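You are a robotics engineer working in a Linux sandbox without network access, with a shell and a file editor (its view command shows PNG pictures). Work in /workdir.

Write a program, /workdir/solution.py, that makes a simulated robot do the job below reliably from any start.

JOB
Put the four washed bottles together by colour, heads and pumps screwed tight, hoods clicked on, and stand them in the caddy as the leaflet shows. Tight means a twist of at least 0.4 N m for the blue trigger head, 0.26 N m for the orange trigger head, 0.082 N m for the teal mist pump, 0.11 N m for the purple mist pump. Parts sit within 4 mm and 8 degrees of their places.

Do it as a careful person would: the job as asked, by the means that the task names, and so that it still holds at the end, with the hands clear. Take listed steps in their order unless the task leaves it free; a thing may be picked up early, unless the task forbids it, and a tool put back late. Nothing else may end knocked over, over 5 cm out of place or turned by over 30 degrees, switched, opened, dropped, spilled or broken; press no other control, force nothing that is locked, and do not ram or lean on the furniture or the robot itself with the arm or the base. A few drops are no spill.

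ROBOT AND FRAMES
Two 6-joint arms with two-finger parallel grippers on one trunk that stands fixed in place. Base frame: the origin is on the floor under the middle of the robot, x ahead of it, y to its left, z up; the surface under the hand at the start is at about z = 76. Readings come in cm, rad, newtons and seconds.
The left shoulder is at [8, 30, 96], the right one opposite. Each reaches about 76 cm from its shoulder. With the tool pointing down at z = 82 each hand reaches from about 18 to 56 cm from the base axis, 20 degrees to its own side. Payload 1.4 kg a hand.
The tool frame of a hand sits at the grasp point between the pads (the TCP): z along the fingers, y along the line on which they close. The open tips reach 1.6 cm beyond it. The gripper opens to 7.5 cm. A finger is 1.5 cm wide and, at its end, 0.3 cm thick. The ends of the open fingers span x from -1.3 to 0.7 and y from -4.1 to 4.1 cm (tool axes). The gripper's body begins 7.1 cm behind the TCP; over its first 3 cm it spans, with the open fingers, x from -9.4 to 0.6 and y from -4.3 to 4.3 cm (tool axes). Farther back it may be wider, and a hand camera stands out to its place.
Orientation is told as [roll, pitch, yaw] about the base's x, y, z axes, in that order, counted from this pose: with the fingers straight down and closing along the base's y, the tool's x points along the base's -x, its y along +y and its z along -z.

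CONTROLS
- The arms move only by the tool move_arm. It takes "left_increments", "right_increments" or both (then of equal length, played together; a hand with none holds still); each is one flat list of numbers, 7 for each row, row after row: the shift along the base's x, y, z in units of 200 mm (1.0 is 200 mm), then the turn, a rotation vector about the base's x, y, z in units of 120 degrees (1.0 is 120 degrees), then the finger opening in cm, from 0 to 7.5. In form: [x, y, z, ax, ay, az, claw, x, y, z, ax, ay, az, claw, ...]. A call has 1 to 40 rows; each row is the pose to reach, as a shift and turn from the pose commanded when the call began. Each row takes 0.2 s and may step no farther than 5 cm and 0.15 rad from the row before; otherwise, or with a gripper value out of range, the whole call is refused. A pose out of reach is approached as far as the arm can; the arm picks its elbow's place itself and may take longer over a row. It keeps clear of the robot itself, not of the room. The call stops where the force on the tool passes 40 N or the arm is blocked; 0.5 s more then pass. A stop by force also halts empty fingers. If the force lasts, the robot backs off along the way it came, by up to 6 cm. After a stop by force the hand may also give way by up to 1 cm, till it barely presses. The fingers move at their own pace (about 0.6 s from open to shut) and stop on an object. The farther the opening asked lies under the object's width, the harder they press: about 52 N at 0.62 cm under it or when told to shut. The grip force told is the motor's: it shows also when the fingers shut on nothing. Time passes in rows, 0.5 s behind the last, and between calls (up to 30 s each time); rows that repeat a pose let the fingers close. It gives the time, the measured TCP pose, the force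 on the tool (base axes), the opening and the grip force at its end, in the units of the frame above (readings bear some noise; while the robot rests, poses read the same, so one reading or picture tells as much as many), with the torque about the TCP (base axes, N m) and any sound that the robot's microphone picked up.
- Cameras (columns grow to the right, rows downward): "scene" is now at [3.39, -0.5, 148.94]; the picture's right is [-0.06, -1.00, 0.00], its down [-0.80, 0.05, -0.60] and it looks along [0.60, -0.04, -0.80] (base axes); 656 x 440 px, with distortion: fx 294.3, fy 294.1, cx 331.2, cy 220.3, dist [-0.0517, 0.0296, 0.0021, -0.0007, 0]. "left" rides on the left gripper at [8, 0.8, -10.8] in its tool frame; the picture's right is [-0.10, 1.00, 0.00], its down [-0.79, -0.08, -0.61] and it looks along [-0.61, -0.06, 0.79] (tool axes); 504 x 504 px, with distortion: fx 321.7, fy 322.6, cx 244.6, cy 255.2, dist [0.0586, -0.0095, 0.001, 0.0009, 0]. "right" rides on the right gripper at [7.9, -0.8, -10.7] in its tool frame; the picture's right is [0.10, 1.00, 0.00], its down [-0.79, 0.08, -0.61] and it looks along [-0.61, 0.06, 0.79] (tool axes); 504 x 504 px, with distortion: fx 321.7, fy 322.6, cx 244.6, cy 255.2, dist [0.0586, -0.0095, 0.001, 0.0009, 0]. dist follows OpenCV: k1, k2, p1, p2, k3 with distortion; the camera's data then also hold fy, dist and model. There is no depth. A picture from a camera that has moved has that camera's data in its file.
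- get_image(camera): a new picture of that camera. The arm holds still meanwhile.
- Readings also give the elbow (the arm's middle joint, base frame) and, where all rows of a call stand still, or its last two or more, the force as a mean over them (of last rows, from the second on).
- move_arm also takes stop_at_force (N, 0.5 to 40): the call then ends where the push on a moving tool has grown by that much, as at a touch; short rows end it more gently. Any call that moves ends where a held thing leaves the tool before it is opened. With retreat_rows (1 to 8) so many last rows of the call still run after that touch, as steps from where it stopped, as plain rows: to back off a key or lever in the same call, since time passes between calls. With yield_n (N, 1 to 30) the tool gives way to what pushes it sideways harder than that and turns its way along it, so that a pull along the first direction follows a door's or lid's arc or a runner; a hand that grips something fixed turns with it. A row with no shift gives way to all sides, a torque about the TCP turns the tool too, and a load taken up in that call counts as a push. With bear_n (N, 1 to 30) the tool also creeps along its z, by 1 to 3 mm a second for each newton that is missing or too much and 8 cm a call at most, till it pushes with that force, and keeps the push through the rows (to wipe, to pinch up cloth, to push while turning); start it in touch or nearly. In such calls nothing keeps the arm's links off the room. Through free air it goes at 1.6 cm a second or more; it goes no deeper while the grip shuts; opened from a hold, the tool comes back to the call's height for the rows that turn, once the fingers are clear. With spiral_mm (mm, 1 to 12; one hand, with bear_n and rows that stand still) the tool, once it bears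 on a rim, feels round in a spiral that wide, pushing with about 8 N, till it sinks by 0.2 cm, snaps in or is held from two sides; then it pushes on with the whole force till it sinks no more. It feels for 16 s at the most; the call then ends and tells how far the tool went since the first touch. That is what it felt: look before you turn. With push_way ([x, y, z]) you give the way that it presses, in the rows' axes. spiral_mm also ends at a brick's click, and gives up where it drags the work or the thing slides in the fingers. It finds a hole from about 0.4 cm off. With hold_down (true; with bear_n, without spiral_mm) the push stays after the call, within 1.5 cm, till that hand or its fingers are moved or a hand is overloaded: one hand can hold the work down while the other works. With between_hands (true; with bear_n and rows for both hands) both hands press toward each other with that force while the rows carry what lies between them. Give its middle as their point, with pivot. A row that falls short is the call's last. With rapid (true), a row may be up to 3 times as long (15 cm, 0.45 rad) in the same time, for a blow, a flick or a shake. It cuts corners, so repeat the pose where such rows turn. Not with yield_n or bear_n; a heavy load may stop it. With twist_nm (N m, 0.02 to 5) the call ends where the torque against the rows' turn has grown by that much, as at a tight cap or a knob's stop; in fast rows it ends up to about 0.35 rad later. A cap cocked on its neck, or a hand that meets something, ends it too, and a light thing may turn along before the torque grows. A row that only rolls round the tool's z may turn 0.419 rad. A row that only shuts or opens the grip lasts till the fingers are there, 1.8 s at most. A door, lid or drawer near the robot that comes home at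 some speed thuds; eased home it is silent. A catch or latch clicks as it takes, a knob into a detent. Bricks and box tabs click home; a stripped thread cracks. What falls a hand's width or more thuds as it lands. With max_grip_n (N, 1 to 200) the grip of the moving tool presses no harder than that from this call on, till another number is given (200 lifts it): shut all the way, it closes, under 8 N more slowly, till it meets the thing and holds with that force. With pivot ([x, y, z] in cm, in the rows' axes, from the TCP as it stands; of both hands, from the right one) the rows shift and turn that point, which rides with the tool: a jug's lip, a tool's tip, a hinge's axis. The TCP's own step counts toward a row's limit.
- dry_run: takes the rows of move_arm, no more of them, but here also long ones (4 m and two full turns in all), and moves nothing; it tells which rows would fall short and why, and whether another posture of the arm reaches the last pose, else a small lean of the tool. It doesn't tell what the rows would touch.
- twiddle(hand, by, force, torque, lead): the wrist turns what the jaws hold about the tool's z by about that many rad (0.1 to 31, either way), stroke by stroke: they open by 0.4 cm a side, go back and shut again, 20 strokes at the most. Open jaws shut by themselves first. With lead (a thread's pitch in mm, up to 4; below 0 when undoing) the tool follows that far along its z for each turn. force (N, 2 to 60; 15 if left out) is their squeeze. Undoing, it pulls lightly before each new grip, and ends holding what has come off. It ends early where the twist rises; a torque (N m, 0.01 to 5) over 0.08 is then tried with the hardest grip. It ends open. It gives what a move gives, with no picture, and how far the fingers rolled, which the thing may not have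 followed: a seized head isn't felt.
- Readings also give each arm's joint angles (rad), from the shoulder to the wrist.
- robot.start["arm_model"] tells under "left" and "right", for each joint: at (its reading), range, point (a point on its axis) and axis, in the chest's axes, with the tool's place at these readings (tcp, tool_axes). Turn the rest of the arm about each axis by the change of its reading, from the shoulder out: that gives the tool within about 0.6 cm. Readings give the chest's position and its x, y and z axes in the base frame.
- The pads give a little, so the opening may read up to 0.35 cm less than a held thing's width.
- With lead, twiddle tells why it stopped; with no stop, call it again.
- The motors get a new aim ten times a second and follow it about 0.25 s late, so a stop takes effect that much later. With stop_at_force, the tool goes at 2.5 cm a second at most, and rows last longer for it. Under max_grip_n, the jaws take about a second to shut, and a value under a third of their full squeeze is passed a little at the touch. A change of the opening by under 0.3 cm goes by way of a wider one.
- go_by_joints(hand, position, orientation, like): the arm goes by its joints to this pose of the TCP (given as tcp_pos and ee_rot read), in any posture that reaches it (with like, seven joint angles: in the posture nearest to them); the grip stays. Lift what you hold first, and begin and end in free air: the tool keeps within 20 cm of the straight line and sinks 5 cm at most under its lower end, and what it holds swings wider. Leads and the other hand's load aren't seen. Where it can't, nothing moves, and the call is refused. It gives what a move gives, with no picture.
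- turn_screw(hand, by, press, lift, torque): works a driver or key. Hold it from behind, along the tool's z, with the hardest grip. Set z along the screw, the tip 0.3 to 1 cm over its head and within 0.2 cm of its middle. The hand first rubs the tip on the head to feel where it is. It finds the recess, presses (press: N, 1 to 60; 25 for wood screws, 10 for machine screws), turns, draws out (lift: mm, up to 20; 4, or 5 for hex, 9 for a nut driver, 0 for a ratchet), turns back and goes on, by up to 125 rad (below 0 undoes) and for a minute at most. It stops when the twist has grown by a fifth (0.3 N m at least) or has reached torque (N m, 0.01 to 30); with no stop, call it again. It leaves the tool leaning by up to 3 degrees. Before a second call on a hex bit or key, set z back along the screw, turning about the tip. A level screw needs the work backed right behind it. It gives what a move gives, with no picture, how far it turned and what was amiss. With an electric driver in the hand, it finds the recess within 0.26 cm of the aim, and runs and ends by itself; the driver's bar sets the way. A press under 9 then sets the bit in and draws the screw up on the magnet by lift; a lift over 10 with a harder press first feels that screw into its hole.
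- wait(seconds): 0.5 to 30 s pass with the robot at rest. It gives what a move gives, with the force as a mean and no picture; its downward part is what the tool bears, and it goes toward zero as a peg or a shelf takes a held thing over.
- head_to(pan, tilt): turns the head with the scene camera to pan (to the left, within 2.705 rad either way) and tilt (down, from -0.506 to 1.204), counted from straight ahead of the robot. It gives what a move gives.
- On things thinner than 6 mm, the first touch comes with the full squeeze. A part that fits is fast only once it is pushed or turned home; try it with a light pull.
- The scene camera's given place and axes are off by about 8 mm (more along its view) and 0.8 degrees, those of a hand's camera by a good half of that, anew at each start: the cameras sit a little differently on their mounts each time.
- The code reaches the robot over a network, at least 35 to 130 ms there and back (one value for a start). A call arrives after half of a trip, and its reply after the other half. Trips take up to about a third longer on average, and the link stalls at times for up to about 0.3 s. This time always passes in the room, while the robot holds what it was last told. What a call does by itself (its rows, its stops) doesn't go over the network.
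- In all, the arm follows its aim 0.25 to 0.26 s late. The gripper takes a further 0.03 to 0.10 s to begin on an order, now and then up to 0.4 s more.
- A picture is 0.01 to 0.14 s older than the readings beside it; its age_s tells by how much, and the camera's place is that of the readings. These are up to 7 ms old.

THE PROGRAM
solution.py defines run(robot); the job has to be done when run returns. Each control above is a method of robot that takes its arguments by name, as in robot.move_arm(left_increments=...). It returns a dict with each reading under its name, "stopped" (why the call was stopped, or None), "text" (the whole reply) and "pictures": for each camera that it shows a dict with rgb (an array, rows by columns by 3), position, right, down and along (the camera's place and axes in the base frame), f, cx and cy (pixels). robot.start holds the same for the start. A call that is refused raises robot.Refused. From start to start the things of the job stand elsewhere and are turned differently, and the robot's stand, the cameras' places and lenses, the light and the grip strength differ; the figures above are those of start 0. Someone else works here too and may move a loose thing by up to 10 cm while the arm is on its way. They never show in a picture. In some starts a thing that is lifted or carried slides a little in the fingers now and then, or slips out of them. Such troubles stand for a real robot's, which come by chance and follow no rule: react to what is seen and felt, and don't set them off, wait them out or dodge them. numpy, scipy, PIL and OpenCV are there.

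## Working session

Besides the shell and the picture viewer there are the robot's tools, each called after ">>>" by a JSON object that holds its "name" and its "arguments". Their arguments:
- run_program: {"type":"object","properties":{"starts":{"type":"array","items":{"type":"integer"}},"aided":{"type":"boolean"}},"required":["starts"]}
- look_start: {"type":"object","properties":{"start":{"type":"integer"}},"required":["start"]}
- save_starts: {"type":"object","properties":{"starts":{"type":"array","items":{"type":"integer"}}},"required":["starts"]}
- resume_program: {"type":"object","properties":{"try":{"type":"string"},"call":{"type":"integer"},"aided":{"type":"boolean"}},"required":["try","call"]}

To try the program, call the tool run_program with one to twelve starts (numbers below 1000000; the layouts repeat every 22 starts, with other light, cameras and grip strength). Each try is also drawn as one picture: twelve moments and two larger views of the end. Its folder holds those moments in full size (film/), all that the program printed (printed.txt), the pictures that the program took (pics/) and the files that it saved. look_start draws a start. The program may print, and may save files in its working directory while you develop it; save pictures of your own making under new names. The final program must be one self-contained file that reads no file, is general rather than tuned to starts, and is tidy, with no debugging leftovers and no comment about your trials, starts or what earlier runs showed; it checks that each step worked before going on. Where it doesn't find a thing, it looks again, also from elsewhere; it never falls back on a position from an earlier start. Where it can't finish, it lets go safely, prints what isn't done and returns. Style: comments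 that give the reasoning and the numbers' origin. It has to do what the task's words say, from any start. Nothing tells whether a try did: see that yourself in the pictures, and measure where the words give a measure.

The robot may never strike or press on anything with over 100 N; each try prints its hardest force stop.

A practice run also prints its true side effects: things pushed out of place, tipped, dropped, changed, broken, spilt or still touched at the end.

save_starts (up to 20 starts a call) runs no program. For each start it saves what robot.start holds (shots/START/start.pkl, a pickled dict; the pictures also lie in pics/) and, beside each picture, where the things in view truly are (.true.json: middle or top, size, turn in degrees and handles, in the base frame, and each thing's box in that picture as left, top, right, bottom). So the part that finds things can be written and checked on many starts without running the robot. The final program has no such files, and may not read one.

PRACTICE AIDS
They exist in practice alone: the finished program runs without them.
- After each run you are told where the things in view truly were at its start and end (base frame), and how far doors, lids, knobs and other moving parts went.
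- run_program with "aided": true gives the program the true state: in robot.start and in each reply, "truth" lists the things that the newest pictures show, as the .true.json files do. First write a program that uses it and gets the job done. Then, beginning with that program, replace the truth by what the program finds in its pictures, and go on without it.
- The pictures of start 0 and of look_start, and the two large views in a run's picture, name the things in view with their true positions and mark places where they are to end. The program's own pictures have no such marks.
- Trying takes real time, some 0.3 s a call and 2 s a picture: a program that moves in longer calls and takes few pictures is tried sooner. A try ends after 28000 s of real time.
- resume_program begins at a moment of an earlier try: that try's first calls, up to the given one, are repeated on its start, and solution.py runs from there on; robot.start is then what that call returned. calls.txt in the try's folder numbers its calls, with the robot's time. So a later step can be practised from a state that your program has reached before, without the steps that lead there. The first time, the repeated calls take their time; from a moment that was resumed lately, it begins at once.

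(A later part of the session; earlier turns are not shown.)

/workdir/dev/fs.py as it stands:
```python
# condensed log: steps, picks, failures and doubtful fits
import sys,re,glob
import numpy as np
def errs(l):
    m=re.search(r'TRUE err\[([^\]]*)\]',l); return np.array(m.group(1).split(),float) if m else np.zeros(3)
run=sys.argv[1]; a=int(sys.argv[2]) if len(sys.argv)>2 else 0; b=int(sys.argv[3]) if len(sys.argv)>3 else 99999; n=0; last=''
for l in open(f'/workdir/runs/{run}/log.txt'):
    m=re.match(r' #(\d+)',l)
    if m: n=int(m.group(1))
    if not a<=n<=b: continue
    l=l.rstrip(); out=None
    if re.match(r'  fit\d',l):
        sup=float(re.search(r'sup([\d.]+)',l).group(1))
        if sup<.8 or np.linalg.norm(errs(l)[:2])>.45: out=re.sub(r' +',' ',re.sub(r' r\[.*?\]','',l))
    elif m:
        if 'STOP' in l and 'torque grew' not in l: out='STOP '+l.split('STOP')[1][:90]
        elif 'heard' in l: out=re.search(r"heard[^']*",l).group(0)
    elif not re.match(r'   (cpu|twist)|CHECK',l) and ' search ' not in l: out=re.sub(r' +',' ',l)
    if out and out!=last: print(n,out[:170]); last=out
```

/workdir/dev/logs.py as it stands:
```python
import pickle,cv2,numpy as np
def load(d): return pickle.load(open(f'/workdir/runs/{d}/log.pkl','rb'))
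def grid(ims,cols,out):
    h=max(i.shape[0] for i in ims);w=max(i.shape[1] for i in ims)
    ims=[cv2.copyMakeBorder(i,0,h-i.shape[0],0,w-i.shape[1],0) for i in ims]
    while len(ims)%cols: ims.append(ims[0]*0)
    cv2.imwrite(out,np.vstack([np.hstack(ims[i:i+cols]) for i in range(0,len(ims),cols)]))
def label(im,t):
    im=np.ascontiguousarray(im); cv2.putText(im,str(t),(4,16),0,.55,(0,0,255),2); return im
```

View /workdir/v/a.png

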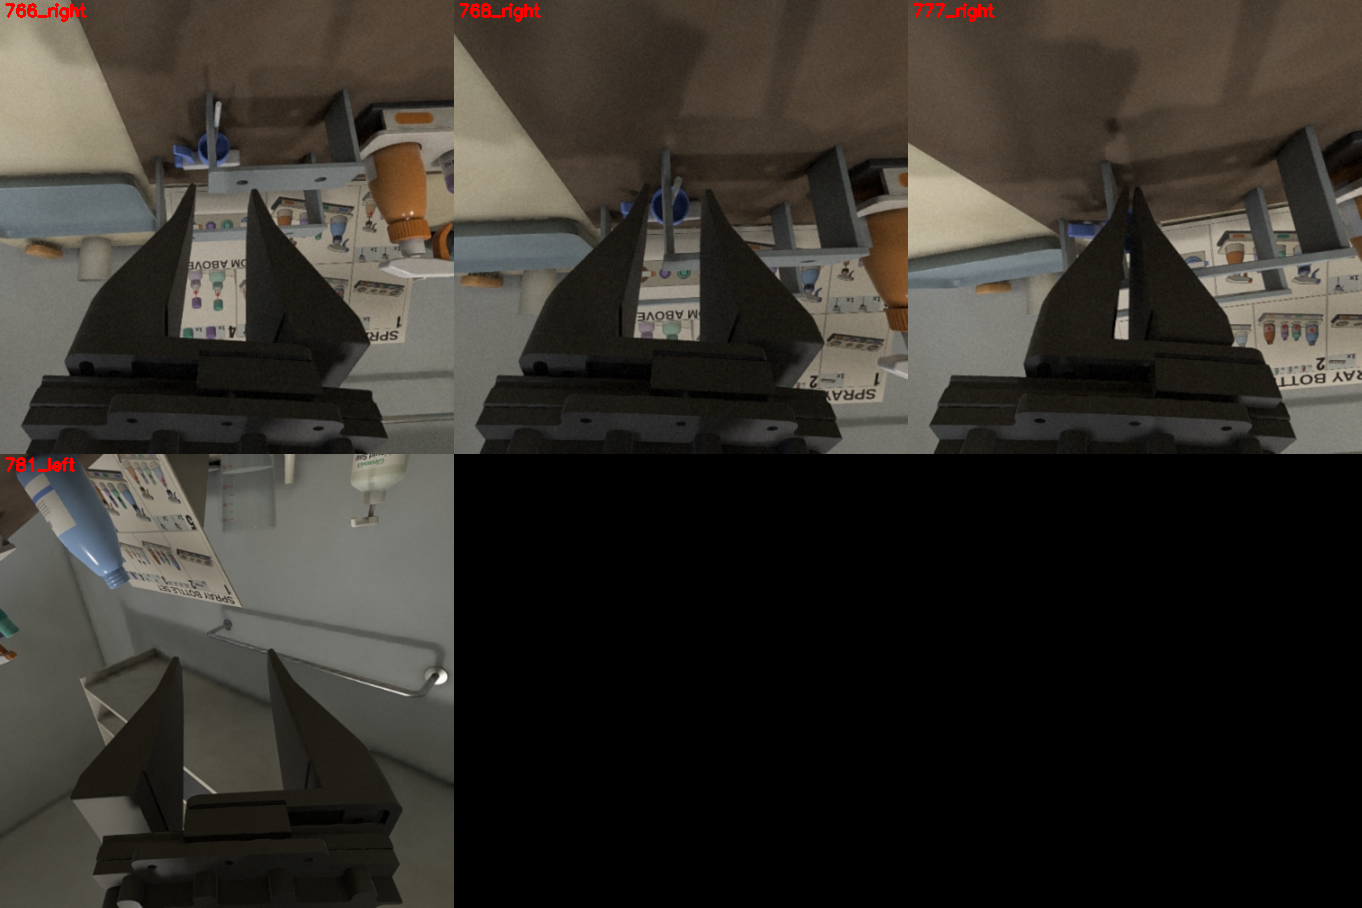

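```bash
cd /workdir; free -m | head -2; python dev/fs.py 026_start27 | grep -v "kit [lr]\|base n\| fit[0-9]\|twist" | cut -c1-200 | tail -80; ls runs/026_start27 | grep -v cp_
```

```text
               total        used        free      shared  buff/cache   available
Mem:            3984         357        3630          13         232        3626
17  END teal hood 1 0.8708982336044924 0.99481046
17  END teal hood 1 0.4936363171406722 1.0035774
17  END teal hood 1 0.8629706143344742 0.99449444
17  END purple hood 1 0.8300964703254655 0.9931819
17  END purple hood 1 0.8787240455518397 0.97639793
17  END purple hood 1 0.9736369759632132 0.88844866
17  STEP screw the teal pump on
17  PICK teal body left body m10.9 op+2.2 z5.2 | tilt14 az31 p[-4.2 20.2 82. ] lw0.73 -> tilt14 az-52 p[-11.6 -4.5 81.8] lw0.36
33  purple body MISSING
46  PICK teal pump right collar m20.2 op+2.2 z1.7 | tilt1 az65 p[ -4. -20. 86.3] lw0.37 -> tilt0 az-132 p[-11.4 -4.7 86.5] lw0.47
74  SEAT [0. 0. 0.] [ 0.06 -0.01 7.93]
77  teal body MISSING
97  STEP screw the teal pump on
99  OUTLOOK 14.64616727631027 inf 1
99  FAILED neither a grasp nor a push frees the teal body
99  STEP screw the teal pump on
99  OUTLOOK 14.67989898732233 inf 1
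99  FAILED neither a grasp nor a push frees the teal body
115  FAILED the teal pump is not where it was
118  teal body MISSING
120  STEP screw the purple pump on
120  PICK purple body left body m10.9 op+2.2 z4.3 | tilt18 az-46 p[-2.2 43.4 80.4] lw0.78 -> tilt19 az-105 p[-11.7 -4.8 80.9] lw0.41
148  PICK purple pump right collar m20.0 op+2.2 z1.9 | tilt1 az136 p[ -4. -27.1 86.5] lw0.29 -> tilt0 az92 p[-11.6 -5.1 86.7] lw0.41
170  OUTLOOK 10.900937394229032 8.248138346695582 1
170  PUSH blue head right [ 1.86 -19.45 78.14] [ 0.12 0.11 -0.99] [-1.37 -6.86 0. ] [ -1.18 -28.06 78.64] [ 0.23 0.95 -0.21]
186  STEP screw the purple pump on
203  SEAT [0. 0. 0.] [-0.02 0.07 8.07]
203  STEP screw the purple pump on
212  hanging, standing [np.float64(1.0), np.float64(0.6736526946107786)]
212  STEP tighten the purple pump
242  STEP put the purple hood on
252  PICK purple hood right hood m21.5 op+0.6 z1.7 | tilt0 az59 p[-12.3 -27.6 78.4] lw0.27 -> tilt0 az-45 p[-12.6 -20.3 87.5] lw0.54
280  STEP click the purple hood on
293 heard: snap
294  STEP stand the purple bottle in the caddy
294  PICK purple bottle right collar m11.1 op+2.2 z8.8 | tilt18 az37 p[-12.9 -20.5 85.4] lw0.89 -> tilt18 az-1 p[-0.4 -2.8 86.2] lw0.49
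326  STEP screw the blue head on
331  PICK blue head right tube m4.5 op+2.2 z-4.7 | tilt41 az64 p[ -2.5 -32.3 80.2] lw0.68
346  PICK blue body left body m7.5 op+0.9 z5.7 | tilt42 az-122 p[-13.4 8.5 82.5] lw0.48 -> tilt42 az-79 p[-13.5 -19. 82.3] lw0.38
389  blue head MISSING
389  FAILED the blue head is not where it was
395  STEP screw the blue head on
399  PICK blue head left collar m18.6 op+0.9 z-0.1 | tilt14 az9 p[ 3.5 36.3 79. ] lw0.58 -> tilt14 az75 p[-10.7 26.1 78.8] lw0.47
423  PICK blue head left collar m13.3 op+0.6 z0.4 | tilt15 az-85 p[-10.5 26.5 79.1] lw0.69 -> tilt88 az-60 p[-13.4 -18.9 87.9] lw0.44
459  SEAT [0. 0. 0.] [ 0.09 -0.15 10.91]
459  STEP screw the blue head on
462  STEP screw the blue head on
462  PICK blue head right shroud m6.3 op+2.2 z4.0 | tilt1 az-60 p[-13.4 -19.2 91.6] lw0.42
480  hanging, standing [np.float64(1.0), np.float64(0.698697068403909)]
480  STEP tighten the blue head
518  STEP stand the blue bottle in the caddy
530  PICK blue bottle left collar m9.9 op+1.4 z11.6 | tilt18 az-30 p[-13.2 -2.4 88.4] lw0.49 -> tilt18 az-74 p[-0.1 10.4 89. ] lw0.34
559  STEP screw the orange head on
565  PICK orange body left body m16.6 op+2.2 z1.1 | tilt43 az-16 p[19.6 23.1 79.2] lw0.28 -> tilt53 az37 p[-11.3 19.6 79. ] lw0.54
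593  PICK orange body left body m8.1 op+1.4 z5.1 | tilt40 az-105 p[-7.7 22.5 80.2] lw0.59 -> tilt63 az-63 p[-14.1 -18.6 81.7] lw0.77
598  FAILED the orange body lies otherwise than it seemed
599  STEP screw the orange head on
599  PICK orange body left body m7.3 op+2.2 z5.4 | tilt36 az-120 p[-7.4 22.4 79.8] lw0.35 -> tilt64 az-52 p[-14.2 -18.9 82. ] lw0.77
623  PICK orange head right shroud m17.1 op+2.2 z4.3 | tilt32 az2 p[ 6.8 -32. 90.9] lw0.58 -> tilt31 az59 p[-13.4 -19.4 91.8] lw0.81
660  SEAT [0. 0. 0.] [ 0.02 0.02 10.71]
660  STEP screw the orange head on
663  STEP screw the orange head on
663  PICK orange head right shroud m6.3 op+2.2 z4.0 | tilt1 az-116 p[-13.4 -19.8 91.5] lw0.43
680  hanging, standing [np.float64(1.0), np.float64(0.2799401197604793)]
680  STEP tighten the orange head
716  STEP stand the orange bottle in the caddy
725  PICK orange bottle right shroud m11.2 op+2.2 z14.5 | tilt48 az-66 p[-13.4 -22.3 91.2] lw0.59 -> tilt48 az90 p[ 0. -9.5 91.9] lw0.48
757  STEP screw the teal pump on
762  PICK teal pump right collar m6.0 op+2.2 z1.5 | tilt35 az51 p[-12.1 -34.5 79.1] lw0.55
776  teal body MISSING
781  FAILED the teal body is not where it was
795  STEP screw the teal pump on
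800  FAILED the teal body is not where it was
800 STOPPED failure cap
800 cpu 216.186776011 MB 643
calls.txt
film
film.png
fits
log.txt
pics
printed.txt
solution.py
```

```bash
cd /workdir; awk '/#6[0-9] /,/#10[0-3] /' runs/026_start27/log.txt | cut -c1-250 | grep -v "kit [lr]" | head -110
```

```text
 #60 pic right
  fit9 teal pump n148 sup0.95 d[-0.04  0.02 -0.06] r[-0.8 -0.2  0. ] -> [-11.47  -4.69  93.78] ax[-0.    0.02  1.  ] TRUE err[ 0.04 -0.04  0.08] tilt1
  fit10 teal body n100 sup1.00 d[ 0.08 -0.11  0.06] r[ 0.1 -0.1  0. ] -> [-11.35  -4.84  76.66] ax[-0. -0.  1.] TRUE err[0.04 0.06 0.09] tilt0
   base n102 sup0.99 [ 0.02 -0.02  0.08  0.   -0.    0.  ]
  fit11 teal pump n147 sup0.98 d[-0.06  0.04 -0.17] r[-0.1 -0.1  0. ] -> [-11.53  -4.66  93.61] ax[-0.    0.03  1.  ] TRUE err[-0.02 -0.   -0.08] tilt1
 #61 t117.2  r n2 p[38.24, -10.46, 94.61] F[2.5, 1.8, 1.2] T[-0.02, 0.02, 0.0] o2.28/50.1   
 #62 t118.3  r n2 p[38.2, -10.36, 94.36] F[-0.7, -0.6, -0.1] T[-0.02, 0.04, 0.01] o2.28/50.1   
 #63 t119.3  r n2 p[38.28, -10.36, 94.51] F[-1.9, -1.4, -0.7] T[-0.01, -0.01, 0.03] o2.28/50.5   
 #64 t120.3  r n2 p[38.2, -10.39, 94.55] F[-2.7, -1.5, -0.3] T[0.01, -0.01, 0.04] o2.28/49.6   
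 #65 t122.0  r n4 p[38.3, -10.53, 91.87] F[-0.8, 0.1, 1.4] T[-0.02, 0.0, 0.01] o2.28/49.8 {'stop_at_force': 20}  
 #66 pic right
  fit12 teal pump n136 sup0.97 d[ 0.03 -0.01  0.08] r[-0.4 -0.4 -0. ] -> [-11.31  -4.92  90.4 ] ax[-0.01  0.    1.  ] TRUE err[0.01 0.07 0.  ] tilt0
  fit13 teal body n116 sup1.00 d[0.02 0.02 0.08] r[ 0.1 -0.1 -0. ] -> [-11.34  -4.82  76.68] ax[-0. -0.  1.] TRUE err[0.06 0.08 0.1 ] tilt0
   base n115 sup1.00 [ 0.02 -0.02  0.1   0.    0.   -0.  ]
  fit14 teal pump n136 sup0.96 d[-0.03  0.01 -0.06] r[0.1 0.1 0. ] -> [-11.34  -4.91  90.34] ax[-0.01  0.    1.  ] TRUE err[-0.03  0.09 -0.06] tilt0
 #67 t124.7  r n5 p[38.23, -10.3, 87.83] F[0.5, 0.9, 0.6] T[-0.02, 0.03, 0.01] o2.28/49.9 {'stop_at_force': 20}  
 #68 pic right
  fit15 teal pump n120 sup0.94 d[ 0.03 -0.01  0.05] r[-0.2 -0.3 -0. ] -> [-11.27  -4.8   86.36] ax[-0.01  0.    1.  ] TRUE err[ 0.05  0.1  -0.04] tilt0
  fit16 teal body n71 sup1.00 d[0.01 0.08 0.09] r[ 0. -0. -0.] -> [-11.33  -4.74  76.69] ax[-0. -0.  1.] TRUE err[0.07 0.16 0.12] tilt0
   base n68 sup1.00 [ 0.03 -0.02  0.1  -0.    0.   -0.  ]
  fit17 teal pump n118 sup0.92 d[-0.01  0.01 -0.08] r[ 0.1 -0.   0. ] -> [-11.28  -4.79  86.29] ax[-0.01  0.    1.  ] TRUE err[ 0.04  0.11 -0.11] tilt0
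 #69 t126.1  r n2 p[38.2, -10.29, 87.41] F[2.8, 1.3, 0.4] T[-0.01, 0.01, -0.02] o2.28/50.1   
 #70 t127.2  r n2 p[38.09, -10.25, 87.32] F[0.0, -0.7, 0.4] T[0.0, 0.0, 0.04] o2.28/49.9   
 #71 t128.2  r n2 p[38.11, -10.25, 87.37] F[-0.3, -1.3, -1.2] T[-0.01, -0.05, 0.07] o2.28/50.2   
 #72 t129.2  r n2 p[38.14, -10.13, 87.36] F[0.9, -0.1, -0.8] T[0.01, 0.03, 0.0] o2.28/49.4   
 #73 t130.2  r n2 p[38.12, -10.35, 86.79] F[-3.1, -3.3, -0.3] T[-0.01, -0.02, 0.04] o2.28/49.6 {'stop_at_force': 20}  
 #74 t131.6  r n4 p[38.17, -10.32, 86.22] F[1.9, 1.8, 1.2] T[-0.02, 0.03, 0.01] o2.28/50.0 {'bear_n': 4, 'push_way': [0, 0, -1]}  
   SEAT [0. 0. 0.] [ 0.06 -0.01  7.93]
 #75 t140.3  r n40 p[30.37, -49.4, 106.1] F[-2.0, 2.1, -3.0] T[-0.05, 0.04, 0.01] o2.28/50.0   
 #76 t142.3  r n7 p[25.56, -54.8, 107.65] F[-0.4, 1.8, -2.9] T[-0.03, 0.01, 0.02] o2.28/49.7   
 #77 pic scene
   teal body MISSING
 #78 t147.5  l n20 p[41.44, 44.37, 99.8] F[-1.2, -1.1, -1.8] T[-0.01, -0.06, -0.01] o6.07/0.0   
 #79 pic left
   teal body search 2 []
   purple body search 2 [0.82]
 #80 t153.4  l n20 p[25.66, 54.86, 107.64] F[-1.7, -1.5, -3.1] T[0.0, 0.04, -0.06] o6.07/0.0   
 #81 t157.9  r n19 p[48.3, -38.44, 84.85] F[-4.3, 2.0, -0.1] T[0.04, 0.03, 0.0] o2.28/50.4   
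 #82 pic right
   teal body search 3 [0.42 0.   0.  ]
   teal body search 2 [ 0.41 -0.06 -0.06]
 #83 t166.7  r n19 p[25.69, -54.75, 107.7] F[-0.3, 1.2, -1.8] T[-0.01, 0.02, -0.01] o2.28/49.8   
 #84 t173.6  l n31 p[51.02, -24.15, 91.56] F[-7.3, 8.0, -1.0] T[-0.03, -0.02, 0.0] o6.07/0.1   
 #85 t174.6  l n2 p[47.62, -27.89, 90.22] F[-5.7, 7.3, 0.1] T[-0.11, 0.0, 0.02] o6.07/0.0   
 #86 pic left
   teal body search 3 [ 0.72 -0.06 -0.06]
   teal body search 2 [-0.06 -0.06 -0.06]
   teal body search 1 []
 #87 t180.7  l n8 p[58.61, -17.14, 87.0] F[-9.2, 7.2, 1.6] T[0.0, 0.01, 0.01] o6.07/0.0   
 #88 pic left
   teal body search 3 [-0.06 -0.06 -0.09]
   teal body search 2 []
   teal body search 1 []
 #89 t187.2  l n20 p[53.23, 8.02, 89.44] F[4.6, -1.3, 0.3] T[0.03, -0.05, 0.01] o6.07/0.0   
 #90 pic left
   teal body search 3 [-0.06 -0.06 -0.06]
   teal body search 2 [-0.06 -0.06 -0.06]
   teal body search 1 [-0.06 -0.06 -0.06]
 #91 t193.2  l n9 p[35.53, -8.67, 83.45] F[3.6, -3.3, -0.2] T[0.02, 0.04, -0.05] o6.07/0.0   
 #92 pic left
   teal body search 3 [-0.06 -0.1  -0.1 ]
   teal body search 2 [-0.06 -0.09 -0.1 ]
   teal body search 1 []
 #93 t198.8  l n14 p[41.84, 5.81, 92.24] F[1.3, -0.5, 1.6] T[0.02, 0.03, 0.01] o6.07/0.0   
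 #94 pic left
   teal body search 3 []
   teal body search 2 []
   teal body search 1 []
 #95 t204.5  l n18 p[25.98, 54.77, 107.84] F[-0.8, -2.9, -3.7] T[0.04, -0.06, 0.05] o6.07/0.0   
 #96 t208.5  r n17 p[52.93, -64.17, 87.84] F[-4.4, 5.2, -0.5] T[0.03, -0.03, -0.02] o2.28/50.2   
 #97 pic right
   teal body search 3 [0.43 0.42 0.33]
   teal body search 2 [0.5  0.49 0.47]
   teal body search 1 [0.81 0.29 0.2 ]
   STEP screw the teal pump on
   cpu 48
CHECKPOINT s2 call 97
 #98 t216.2  r n13 p[51.56, -60.13, 88.34] F[7.2, -7.0, -0.1] T[0.05, 0.03, 0.0] o2.28/50.1   
 #99 pic right
  fit18 teal body n45 sup0.69 d[0.01 0.28 0.38] r[1.1 5.8 2.8] -> [  9.53 -56.46  80.95] ax[-0.57 -0.27  0.77] TRUE err[ 2.41 -2.37  0.78] tilt32
   OUTLOOK 14.64616727631027 inf 1
   FAILED neither a grasp nor a push frees the teal body
CHECKPOINT f1 call 99
   STEP screw the teal pump on
   cpu 64
CHECKPOINT s3 call 99
   OUTLOOK 14.67989898732233 inf 1
   FAILED neither a grasp nor a push frees the teal body
CHECKPOINT f2 call 99
 #100 t250.3  r n17 p[37.7, -37.44, 86.11] F[0.1, -1.2, 1.0] T[0.07, -0.04, 0.03] o2.28/50.1   
```

```bash
cd /workdir; awk '/#32[6-9] /,/#39[5-9] /' runs/026_start27/log.txt | cut -c1-250 | grep -v "kit [lr]" | head -120
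```

```text
 #326 pic left
  fit69 purple bottle n90 sup0.96 d[-0.01 -0.04  0.04] r[0.1 0.3 0. ] -> [-0.09 -2.9  77.44] ax[ 0.01 -0.    1.  ] TRUE err[12.54 17.4  -2.04] tilt1
   STEP screw the blue head on
   cpu 121
CHECKPOINT s11 call 326
 #327 t651.0  r n19 p[25.69, -54.85, 107.68] F[-1.9, 2.0, -2.8] T[-0.03, 0.0, -0.02] o4.49/0.1   
 #328 t654.8  l n16 p[39.87, -28.36, 84.85] F[2.4, -5.5, 0.1] T[0.08, 0.03, 0.0] o7.5/0.0   
 #329 pic left
 #330 t658.6  l n14 p[40.61, -26.73, 85.91] F[3.4, -7.4, 0.2] T[0.06, 0.02, 0.02] o7.5/0.0   
 #331 pic left
  fit70 blue head n452 sup0.95 d[-0.07  0.19 -0.14] r[-9.1 -5.4  1.7] -> [ -1.41 -27.96  78.62] ax[ 0.21  0.96 -0.19] TRUE err[-0.01 -0.08  0.09] tilt101
   PICK blue head right tube m4.5 op+2.2 z-4.7 | tilt41 az64 p[ -2.5 -32.3  80.2] lw0.68
 #332 t674.4  l n33 p[25.6, 54.83, 107.83] F[1.1, 2.2, 2.7] T[-0.05, 0.03, 0.0] o7.5/0.0   
 #333 t677.8  r n14 p[44.56, -43.11, 92.04] F[-2.2, 1.0, -0.7] T[-0.03, 0.03, 0.04] o4.49/0.0   
 #334 t678.8  r n1 p[44.59, -43.07, 92.01] F[-1.0, 1.4, -0.2] T[-0.02, -0.02, -0.02] o2.6/0.0 {'max_grip_n': 200}  
 #335 pic right
  fit71 blue head n151 sup1.00 d[-0.02 -0.04  0.03] r[ 1.  -0.1 -0.2] -> [ -1.43 -28.    78.61] ax[ 0.21  0.96 -0.18] TRUE err[-0.04 -0.13  0.05] tilt101
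 #336 t680.7  r n4 p[45.97, -40.01, 83.67] F[2.2, -2.2, -0.2] T[-0.05, -0.06, 0.02] o2.6/0.0   
 #337 pic right
  fit72 blue head n200 sup0.99 d[ 0.08  0.06 -0.09] r[0.4 0.3 0.2] -> [ -1.35 -27.95  78.51] ax[ 0.21  0.96 -0.17] TRUE err[ 0.05 -0.08 -0.07] tilt101
 #338 t682.0  r n2 p[46.25, -39.56, 82.74] F[-0.3, 0.8, 2.0] T[-0.01, 0.01, 0.01] o2.6/0.1   
 #339 t683.0  r n2 p[46.62, -38.73, 81.86] F[-0.3, -0.5, 0.4] T[0.0, 0.04, 0.03] o2.6/0.0   
 #340 t684.6  r n3 p[47.23, -37.35, 80.08] F[-1.3, 0.6, 1.4] T[-0.02, 0.02, 0.02] o2.6/0.1 {'stop_at_force': 20}  
 #341 t685.6  r n2 p[47.4, -37.4, 80.12] F[-2.0, 1.6, 1.0] T[0.0, -0.02, 0.01] o2.6/0.2   
 #342 t686.6  r n2 p[47.28, -37.38, 80.05] F[1.0, -0.6, -0.1] T[0.0, 0.02, -0.01] o2.6/0.0   
 #343 t687.6  r n1 p[47.3, -37.32, 80.04] F[2.7, -3.0, 0.6] T[-0.01, 0.05, 0.03] o0.28/50.3 {'max_grip_n': 200}  
 #344 t696.2  r n40 p[50.11, -37.98, 83.72] F[-0.8, 2.2, 0.6] T[-0.02, 0.0, 0.01] o0.28/49.8 {'stop_at_force': 20}  
 #345 t702.3  r n27 p[49.17, -38.11, 86.9] F[1.6, -2.3, -1.9] T[0.02, -0.01, 0.0] o0.28/50.1 {'stop_at_force': 20}  
 #346 pic right
  fit73 blue head n309 sup0.78 d[0.08 0.04 0.04] r[0.1 0.6 0.2] -> [  0.71 -28.52  85.46] ax[ 0.09  0.95 -0.29] TRUE err[ 0.24 -0.04  0.1 ] tilt107
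  fit74 blue head n305 sup0.82 d[0.17 0.09 0.03] r[0.2 0.6 0.6] -> [  0.82 -28.47  85.45] ax[ 0.08  0.95 -0.29] TRUE err[0.36 0.01 0.09] tilt107
   PICK blue body left body m7.5 op+0.9 z5.7 | tilt42 az-122 p[-13.4   8.5  82.5] lw0.48 -> tilt42 az-79 p[-13.5 -19.   82.3] lw0.38
 #347 t713.6  r n40 p[25.74, -54.83, 107.8] F[2.2, -0.9, 0.5] T[0.0, -0.03, 0.02] o0.28/49.9   
 #348 t719.2  l n25 p[41.32, 13.02, 94.96] F[-5.7, 0.7, -2.2] T[0.04, -0.02, 0.02] o7.5/0.0   
 #349 t720.2  l n2 p[39.95, 9.28, 94.23] F[-1.9, 0.1, -0.9] T[0.01, -0.01, 0.0] o7.5/0.1   
 #350 t721.2  l n1 p[39.97, 9.22, 94.25] F[-1.6, 0.7, -1.2] T[-0.02, -0.01, 0.0] o6.49/0.0 {'max_grip_n': 200}  
 #351 pic left
  fit75 blue body n181 sup0.79 d[-0.08 -0.04  0.07] r[ 0.5 -0.6  0. ] -> [-13.6    8.12  76.68] ax[-0.01 -0.01  1.  ] TRUE err[-0.06 -0.03  0.15] tilt0
  fit76 blue body n182 sup0.76 d[-0.07 -0.03  0.07] r[ 0.7 -0.5 -0. ] -> [-13.6    8.15  76.67] ax[-0.01 -0.01  1.  ] TRUE err[-0.05 -0.02  0.14] tilt0
 #352 t723.0  l n4 p[37.32, 5.76, 86.02] F[2.3, 0.4, 0.6] T[0.06, 0.01, -0.05] o6.49/0.1   
 #353 pic left
  fit77 blue body n253 sup0.93 d[-0.04 -0.    0.05] r[-0.2 -0.3 -0. ] -> [-13.67   8.06  76.65] ax[-0.01  0.    1.  ] TRUE err[-0.1  -0.03  0.13] tilt0
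 #354 t724.3  l n2 p[36.95, 5.42, 85.04] F[0.3, 0.2, 0.6] T[0.01, -0.01, -0.04] o6.49/0.0   
 #355 t725.3  l n2 p[36.7, 4.89, 84.26] F[-3.5, 1.9, 1.5] T[0.01, 0.05, 0.04] o6.49/0.0   
 #356 t726.3  l n2 p[36.68, 4.7, 84.23] F[-1.1, 1.8, -0.1] T[0.05, -0.02, 0.01] o6.49/0.1   
 #357 t727.3  l n2 p[36.69, 4.68, 84.15] F[2.1, -0.3, -0.3] T[0.03, -0.02, -0.02] o6.49/0.1   
 #358 t728.4  l n2 p[36.67, 4.74, 84.23] F[-0.1, 0.7, -1.5] T[-0.02, -0.04, 0.01] o6.49/0.0   
 #359 t729.9  l n3 p[35.85, 3.29, 82.77] F[0.2, 0.2, 1.6] T[-0.03, 0.0, 0.01] o6.49/0.1 {'stop_at_force': 20}  
 #360 t730.9  l n2 p[35.83, 3.26, 82.64] F[-0.3, 0.8, 0.4] T[-0.02, 0.05, 0.03] o6.49/0.2   
 #361 t732.0  l n2 p[35.89, 3.34, 82.48] F[-1.4, 0.5, 1.1] T[0.0, 0.03, 0.02] o6.49/0.1   
 #362 t733.5  l n1 p[35.86, 3.4, 82.38] F[-0.3, 0.6, -0.7] T[-0.01, 0.01, 0.02] o5.45/50.0 {'max_grip_n': 200}  
 #363 t735.3  l n4 p[35.93, 3.34, 85.34] F[-1.1, 0.4, -1.4] T[-0.02, -0.03, 0.01] o5.45/50.1 {'stop_at_force': 25}  
 #364 pic left
  fit78 blue body n159 sup0.86 d[ 0.1   0.16 -0.05] r[-1.   1.5 -0. ] -> [-13.7    8.03  79.4 ] ax[0.02 0.02 1.  ] TRUE err[ 0.03  0.03 -0.03] tilt0
 #365 t739.4  l n16 p[35.91, -24.08, 86.43] F[3.5, -7.0, 0.0] T[0.05, 0.02, -0.02] o5.45/50.3   
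 #366 pic left
  fit79 blue body n161 sup0.99 d[-0.03  0.05  0.06] r[0.9 0.2 0. ] -> [-13.65 -19.13  80.34] ax[ 0.01 -0.02  1.  ] TRUE err[-0.02  0.13 -0.09] tilt2
 #367 t740.9  l n3 p[36.1, -24.27, 85.84] F[1.4, -1.4, -0.3] T[0.02, 0.04, -0.01] o5.45/49.6   
 #368 t741.9  l n2 p[36.08, -24.33, 85.65] F[1.7, -3.1, 0.0] T[0.05, 0.05, -0.04] o5.45/50.0   
 #369 t743.0  l n2 p[36.1, -24.31, 85.65] F[0.8, -1.8, 0.0] T[-0.01, 0.0, 0.0] o5.45/50.4   
 #370 t744.5  l n3 p[36.1, -24.37, 83.7] F[3.0, -4.0, -0.6] T[0.04, 0.04, -0.04] o5.45/50.0 {'stop_at_force': 20}  
 #371 t745.5  l n2 p[36.15, -24.32, 83.27] F[-0.9, -0.1, 0.7] T[0.02, 0.02, 0.01] o5.45/49.7   
 #372 t746.5  l n2 p[36.11, -24.35, 83.09] F[-1.6, 0.7, 0.1] T[0.0, 0.01, 0.0] o5.45/49.9   
 #373 t747.5  l n2 p[36.03, -24.25, 82.68] F[1.2, -1.4, 0.6] T[0.02, 0.02, -0.03] o5.45/49.7 {'stop_at_force': 20}  
 #374 t749.0  l n4 p[36.07, -24.33, 82.43] F[0.9, -0.4, 5.5] T[0.11, 0.14, -0.03] o5.45/49.2 {'bear_n': 3, 'push_way': [0, 0, -1]}  
 #375 t750.3  l n1 p[36.14, -24.32, 82.09] F[-1.4, 2.6, 0.3] T[0.01, 0.0, 0.01] o6.53/0.0 {'max_grip_n': 200}  
 #376 t751.9  l n5 p[34.77, -21.7, 85.28] F[2.8, -4.2, 0.1] T[0.04, 0.04, 0.03] o6.53/0.0   
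 #377 pic left
  fit80 blue body n210 sup0.97 d[0.23 0.15 0.  ] r[-0.2  0.1 -0. ] -> [-13.24 -19.28  76.6 ] ax[0. 0. 1.] TRUE err[0.07 0.14 0.08] tilt0
 #378 t763.5  l n31 p[25.71, 54.77, 107.77] F[2.0, 2.0, 2.8] T[-0.05, -0.01, 0.04] o6.53/0.2   
 #379 t772.2  r n40 p[64.29, 2.75, 99.23] F[-8.8, -7.2, -2.2] T[0.0, 0.06, -0.08] o0.28/49.7   
 #380 t775.9  r n15 p[50.49, 27.1, 86.73] F[0.2, 1.3, 1.3] T[-0.05, 0.06, 0.01] o0.28/50.3   
 #381 pic right
  fit81 blue head n388 sup0.86 d[-0.04  0.01  0.06] r[-0.7  0.   0.9] -> [ 4.82 33.54 85.22] ax[ 0.97  0.13 -0.21] TRUE err[ 0.02  0.22 -0.12] tilt103
 #382 t777.2  r n2 p[50.42, 27.18, 86.32] F[-5.7, -9.7, 0.7] T[0.09, -0.04, 0.08] o0.28/49.9   
 #383 t778.9  r n4 p[50.41, 27.23, 83.82] F[0.4, -1.0, 0.6] T[-0.08, 0.04, 0.0] o0.28/50.2 {'stop_at_force': 20}  
 #384 t780.0  r n2 p[50.36, 27.21, 83.63] F[4.3, 8.0, -3.0] T[-0.1, -0.12, 0.04] o0.28/49.8   
 #385 t781.0  r n2 p[50.47, 27.2, 83.46] F[-2.9, -4.9, 0.7] T[0.03, -0.02, 0.03] o0.28/50.1 {'stop_at_force': 20}  
 #386 t782.4  r n4 p[50.72, 27.26, 83.18] F[-2.0, -1.8, 2.7] T[-0.07, -0.11, -0.05] o0.28/50.2 {'bear_n': 3, 'push_way': [0, 0, -1]}  
 #387 t783.4  r n1 p[50.62, 27.27, 82.91] F[-1.7, -0.5, 2.5] T[0.01, -0.02, -0.03] o2.58/0.0 {'max_grip_n': 200}  
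 #388 t786.0  r n10 p[47.57, 24.48, 84.32] F[2.2, 3.9, -1.3] T[-0.02, 0.02, 0.05] o2.58/0.2   
 #389 pic right
   blue head MISSING
  fit82 blue head n348 sup0.23 d[-0.19  0.2   0.11] r[ 0.2 -0.2  0.1] -> [ 5.   33.69 81.99] ax[ 0.98  0.11 -0.18] TRUE err[ 1.1  -2.06  2.77] tilt102
  fit83 blue head n409 sup0.41 d[-0.47 -0.16 -0.18] r[ 0.8 -1.6  5.6] -> [ 4.76 33.08 81.64] ax[ 0.97  0.2  -0.15] TRUE err[ 0.91 -2.85  2.36] tilt102
  fit84 blue head n412 sup0.43 d[-1.93  0.09 -0.1 ] r[ 2.8 -7.   1.2] -> [ 3.24 33.52 81.47] ax[ 0.99  0.13 -0.05] TRUE err[-0.62 -2.25  1.99] tilt102
   FAILED the blue head is not where it was
CHECKPOINT f4 call 389
 #390 t787.8  r n3 p[47.8, 24.59, 85.65] F[2.9, 3.8, -1.4] T[-0.05, 0.02, 0.03] o2.58/0.0 {'stop_at_force': 25}  
 #391 t794.9  r n32 p[34.14, -53.81, 107.51] F[3.4, -1.5, 2.3] T[-0.04, 0.07, -0.01] o2.58/0.1   
 #392 t796.3  r n4 p[25.88, -54.83, 107.95] F[1.1, -1.4, 0.3] T[-0.07, -0.02, 0.01] o2.58/0.1   
 #393 pic scene
 #394 t802.1  l n23 p[54.48, 34.9, 97.98] F[3.8, 0.4, 1.7] T[-0.01, 0.07, 0.0] o6.53/0.0   
 #395 pic left
```

```bash
cd /workdir; cat dev/w1.py dev/lib.py | head -80; cat dev/w9.py; cat dev/w5.py
```

```text
from lib import *
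def cp(s,name='surveyed',run=None):
    run=run or glob.glob(f'/workdir/runs/02[012]_start{s}')[0].split('/')[-1]
    n,st,extra=pickle.load(open(f'/workdir/runs/{run}/cp_{name}.pkl','rb'))
    cell=Cell(FakeRobot(s%22)); vars(cell).update(st)
    for t in cell.things:
        for k in ('stationed','clicked','inspected','pushes'): vars(t).setdefault(k,False)
    for a in cell.arms.values():
        for k,v in (('snagged',False),('pick',None),('refuge',None)): vars(a).setdefault(k,v)
    cell.read({'text':'',**extra['reply']}); return cell,run
def agree(cell,view,thing,T):
    towards=at(inv(T),view.pose[:3,3])-thing.shape.centre
    points,white,_=(t[np.argmax(SIDES@towards)] for t in looks(thing.shape))
    points=carry(T,points[~white]); n=len(points)
    points=points[view.shows(points,[(s,A,.3) for s,A in FURNITURE+cell.loose(thing)+[(TRAY,TRAY_POSE)]])]
    return len(points)/n,len(points),lookup(view.paint(thing.colour),view.project(points)[0]).mean() if len(points) else 0
if __name__=='__main__':
  R=[];att=[]
  for s in range(22):
    if s==15: continue
    cell,run=cp(s); views,_=load_survey(run)
    for t in cell.things:
        if t.pose[2,2]<.9: att.append(f"{s}:{t.colour[0]}{t.kinds[0][:2]} t{np.degrees(np.arccos(t.pose[2,2])):.0f} r{np.degrees(np.arctan2(t.pose[2,1],-t.pose[2,0])):.0f} p{t.pose[:3,3].round(1)}")
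        for k,v in enumerate(views):
            sh,n,a=agree(cell,v,t,t.pose); u=RNG.uniform(0,7)
            if n>=8 and sh>.4:
                b=agree(cell,v,t,shifted(t.pose,3*np.array([np.cos(u),np.sin(u),0])))
                R.append((a,b[2],s,k,str(t),n,norm(v.pose[:3,3]-t.middle)))
  R.sort(); print(len(R)); [print(np.round(r[:2],2),*r[2:6],round(r[6])) for r in R[:14]]
  print(np.percentile([r[0] for r in R],[1,5,25,50]),np.percentile([r[1] for r in R],[25,50,75,90]))
  print('\n'.join(att))
# loads src/*.py into one namespace (as the final file will be)
import os
os.environ.setdefault('OPENBLAS_NUM_THREADS','1')
import glob,pickle,time,sys
for _f in sorted(glob.glob('/workdir/src/*.py')): exec(compile(open(_f).read(),_f,'exec'),globals())
from logs import load,grid,label
np.set_printoptions(precision=2,suppress=True,linewidth=170)
def overlay(v,parts,sc=1,crop=None,blockers=(),col=(0,255,0),px=3,im=None,gain=True):
    if im is None:
        g=min(2.2,200/np.percentile(v.rgb,97)) if gain else 1
        im=cv2.resize(np.clip(v.rgb[...,::-1]*max(g,1),0,255).astype(np.uint8),None,fx=sc,fy=sc,interpolation=cv2.INTER_CUBIC)
    if parts:
        t=Trace(v,parts,np.zeros(3),list(blockers),px)
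        for u in t.uv: cv2.circle(im,tuple(np.round(((u+.5)*sc-.5)*4).astype(int)),2 if sc<2 else 4,col,-1,cv2.LINE_AA,2)
    if crop is not None:
        x,y,w,h=[int(c*sc) for c in crop]; im=cv2.copyMakeBorder(im,2000,2000,2000,2000,0)[2000+y:2000+y+h,2000+x:2000+x+w].copy()
    return im
KITXY={}
for s in range(22):
    import json
    for c in ('scene','left','right'):
        for o in json.load(open(f'/workdir/shots/{s}/pics/000_{c}.true.json'))['things']:
            KITXY.setdefault(s,{})[o['name']]=o
TRUE=KITXY
def kit_true(s):
    c=TRUE[s%22]['purple mist pump']['centre']; return pose([round((c[0]+4-44.5)/5)*5+44.5,round((c[1]+27)/5)*5,0])
def ortho(v,K,origin,du,dv,w,h,res=10):
    u,t=np.meshgrid(np.arange(int(w*res))/res,np.arange(int(h*res))/res)
    P=np.array(origin)+u[...,None]*np.array(du)+t[...,None]*np.array(dv)
    uv,_=v.project(carry(K,P.reshape(-1,3)))
    return cv2.remap(v.rgb,uv.reshape(u.shape+(2,)).astype(np.float32),None,cv2.INTER_CUBIC)
def toolpose(s,h): return pose(s[h+'_tcp_pos'],Rotation.from_euler('xyz',s[h+'_ee_rot']).as_matrix())@TOOL_DOWN
def thing_pose(o):
    return pose(o['centre'])@spin(2,o['yaw']*DEG)
def regviews(name,s,pick=lambda l:True):
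    L=load(name); out,mounts=pickle.load(open(f'/workdir/runs/{name}/reg.pkl','rb')); K=kit_true(s); R=[]
    for i,l in enumerate(L):
        if i not in out or not pick(l): continue
        v=View(l['pic'],out[i][0]); v.i,v.log,v.tool,v.name=i,l,out[i][1],name
        if l['cam']!='scene':
            I=inv(mounts[l['cam']]); v.robot=[(x,A,.15) for x,A in fingers(I,l['state'][l['cam']+'_opening'])]+[(PALM,I,.3),(Shape([Solid(box((-9,1),(-12,12),(-9,-6.3)))]),I,0)]
        v.truth={o['name']:{**o,'centre':at(inv(K),o['centre'])} for o in list(TRUE[s%22].values())+list(l.get('truth') or []) if 'centre' in o}
        R.append(v)
    return R
NAMES={'body':lambda c:f"{c} {'sprayer' if c in('blue','orange') else 'mister'} body",'head':lambda c:f'{c} trigger head','pump':lambda c:f'{c} mist pump','hood':lambda c:f'{c} spray hood'}
def upright_pose(o,kind,K):
    c=at(inv(K),o['centre']); z=o['foot_top_z'][0]
    if kind in('body','hood'): return pose([c[0],c[1],ground(c) if z<76.8 else z])
    if kind=='pump': return pose([c[0],c[1],o['foot_top_z'][1]-3.2])
# offline: prod with the previous colour's closure, then free
from w5 import *
import w5
from top import topview
IM=[]
def fake_push2(cell,thing,arm,T,stroke,out):
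    d=out@inv(thing.pose); tip=at(T,pushing_tip(arm))
    print('   PUSH',arm.hand,'stick' if arm.held else 'fingers','tip',tip.round(1),'z',T[:3,2],'stroke',stroke[:2].round(1),'->',at(out,thing.shape.centre).round(1),f'turn{np.degrees(np.arctan2(d[1,0],d[0,0])):.0f}',f'{time.time()-T0[0]:.0f}s',flush=True); T0[0]=time.time()
    xs,ys,sc=(-12,19),(-48,-8),8
    im=topview(FURNITURE+[(TRAY,TRAY_POSE)]+cell.loose(arm.held),xs,ys,sc,[(thing.shape,out)]); px=lambda p:(int((ys[1]-p[1])*sc),int((xs[1]-p[0])*sc))
    cv2.arrowedLine(im,px(tip),px(tip+stroke),(0,0,255),2); cv2.line(im,px(tip),px(T[:3,3]),(255,0,255),1); IM.append(label(im,CUR[0]))
    n=RNG.normal(size=6)*[.3,.3,0,0,0,.08]*(NOISE); thing.pose=nudged(out,n,at(out,thing.shape.centre)); thing.pushes+=1
NOISE=0; CUR=['']
lib.push=fake_push2; lib.inspect=lambda *a:None
Cell.note=lambda s,*a:print('     ',*np.round(a[2:],1)) if a[1]=='OUTLOOK' else None
def hold(cell,t):
    arm=cell.arms['right']; arm.held=t; k=t.kinds[0]
    arm.grip=inv(pose([0,0,.7 if k=='pump' else 4.4])@TOOL_DOWN); arm.opening=2.3 if k=='pump' else 1.7; arm.locate(); return arm
if __name__=='__main__':
  for a in sys.argv[1:]:
    s,c=a.split(':'); order=list(CLOSURE); k=[x[0] for x in order].index(c); CUR[0]=a
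    cell=upto(s,order[k-1]); b=cell.part(order[k-1],'body'); b.pose=stations(cell,b)[0][0]
    arm=hold(cell,cell.part(order[k-1],CLOSURE[order[k-1]])); print(a,flush=True); T0[0]=time.time()
    while prod(cell,arm): pass
    print(f'   prod over {time.time()-T0[0]:.0f}s')
    arm.held=None; finish(cell,order[k-1])
    for t in cell.things:
        if t.colour==order[k] and not t.standing: free(cell,t,s)
  if IM: grid(IM[:20],4,os.environ.get('OUT','/workdir/v/a.png'))
# offline: free every thing that has no route
from w1 import *
import lib
def fix(cell):
    for t in cell.things: t.missing=False
    for a in cell.arms.values(): a.pick=a.refuge=None; a.q=PARKED.copy(); a.locate()
    cell.wary=False; cell.heard=''
    return cell
class Done(Exception): pass
T0=[0]
def fake_draw(cell,thing,pick,way):
    print('   DRAW',desc(pick,thing.pose),'way',[(T[:3,3]-(thing.pose@pick.tool)[:3,3]).round(1).tolist()+[round(np.degrees(norm(rotvec(T[:3,:3]@(thing.pose@pick.tool)[:3,:3].T))))] for T in way],f'{time.time()-T0[0]:.0f}s'); raise Done
def fake_push(cell,thing,arm,T,stroke,out):
    d=out@inv(thing.pose)
    print('   PUSH',arm.hand,'tip',at(T,[0,0,1.4]).round(1),'z',T[:3,2],'stroke',stroke[:2].round(1),'->',at(out,thing.shape.centre).round(1),f'turn{np.degrees(np.arctan2(d[1,0],d[0,0])):.0f}',f'{time.time()-T0[0]:.0f}s')
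    thing.pose=out
lib.draw_out,lib.push=fake_draw,fake_push
def finish(cell,c):
    b=cell.part(c,'body')
    for t in [t for t in cell.things if t.colour==c and t is not b]: b.kinds+=t.kinds; cell.things.remove(t)
    b.tight=True; b.pose=place_in_caddy(b)
def upto(s,colour):
    cell=fix(cp(int(s))[0])
    for c in CLOSURE:
        if c[0]==colour[0]: return cell
        finish(cell,c)
def free(cell,t,s):
    for k in range(7):
        T0[0]=time.time()
        lift=lift_needed(cell,t,t.pose)
        if lift and find_transfer(cell,t,lift,stopovers(cell,t)):
            if k: print('   free')
            break
        if not k: print(s,t,t.middle.round(1),t.pose[:3,2],flush=True)
        try: work_free(cell,t)
        except Done: break
        except Failed as e: print('   FAILED',e,f'{time.time()-T0[0]:.0f}s'); break
if __name__=='__main__':
  for a in sys.argv[1:]:
    s,*cs=a.split(':')
    for c in CLOSURE:
        if cs and c[0] not in cs[0]: continue
        cell=upto(s,c)
        for t in cell.things:
            if t.colour==c and not t.standing: free(cell,t,s)
```

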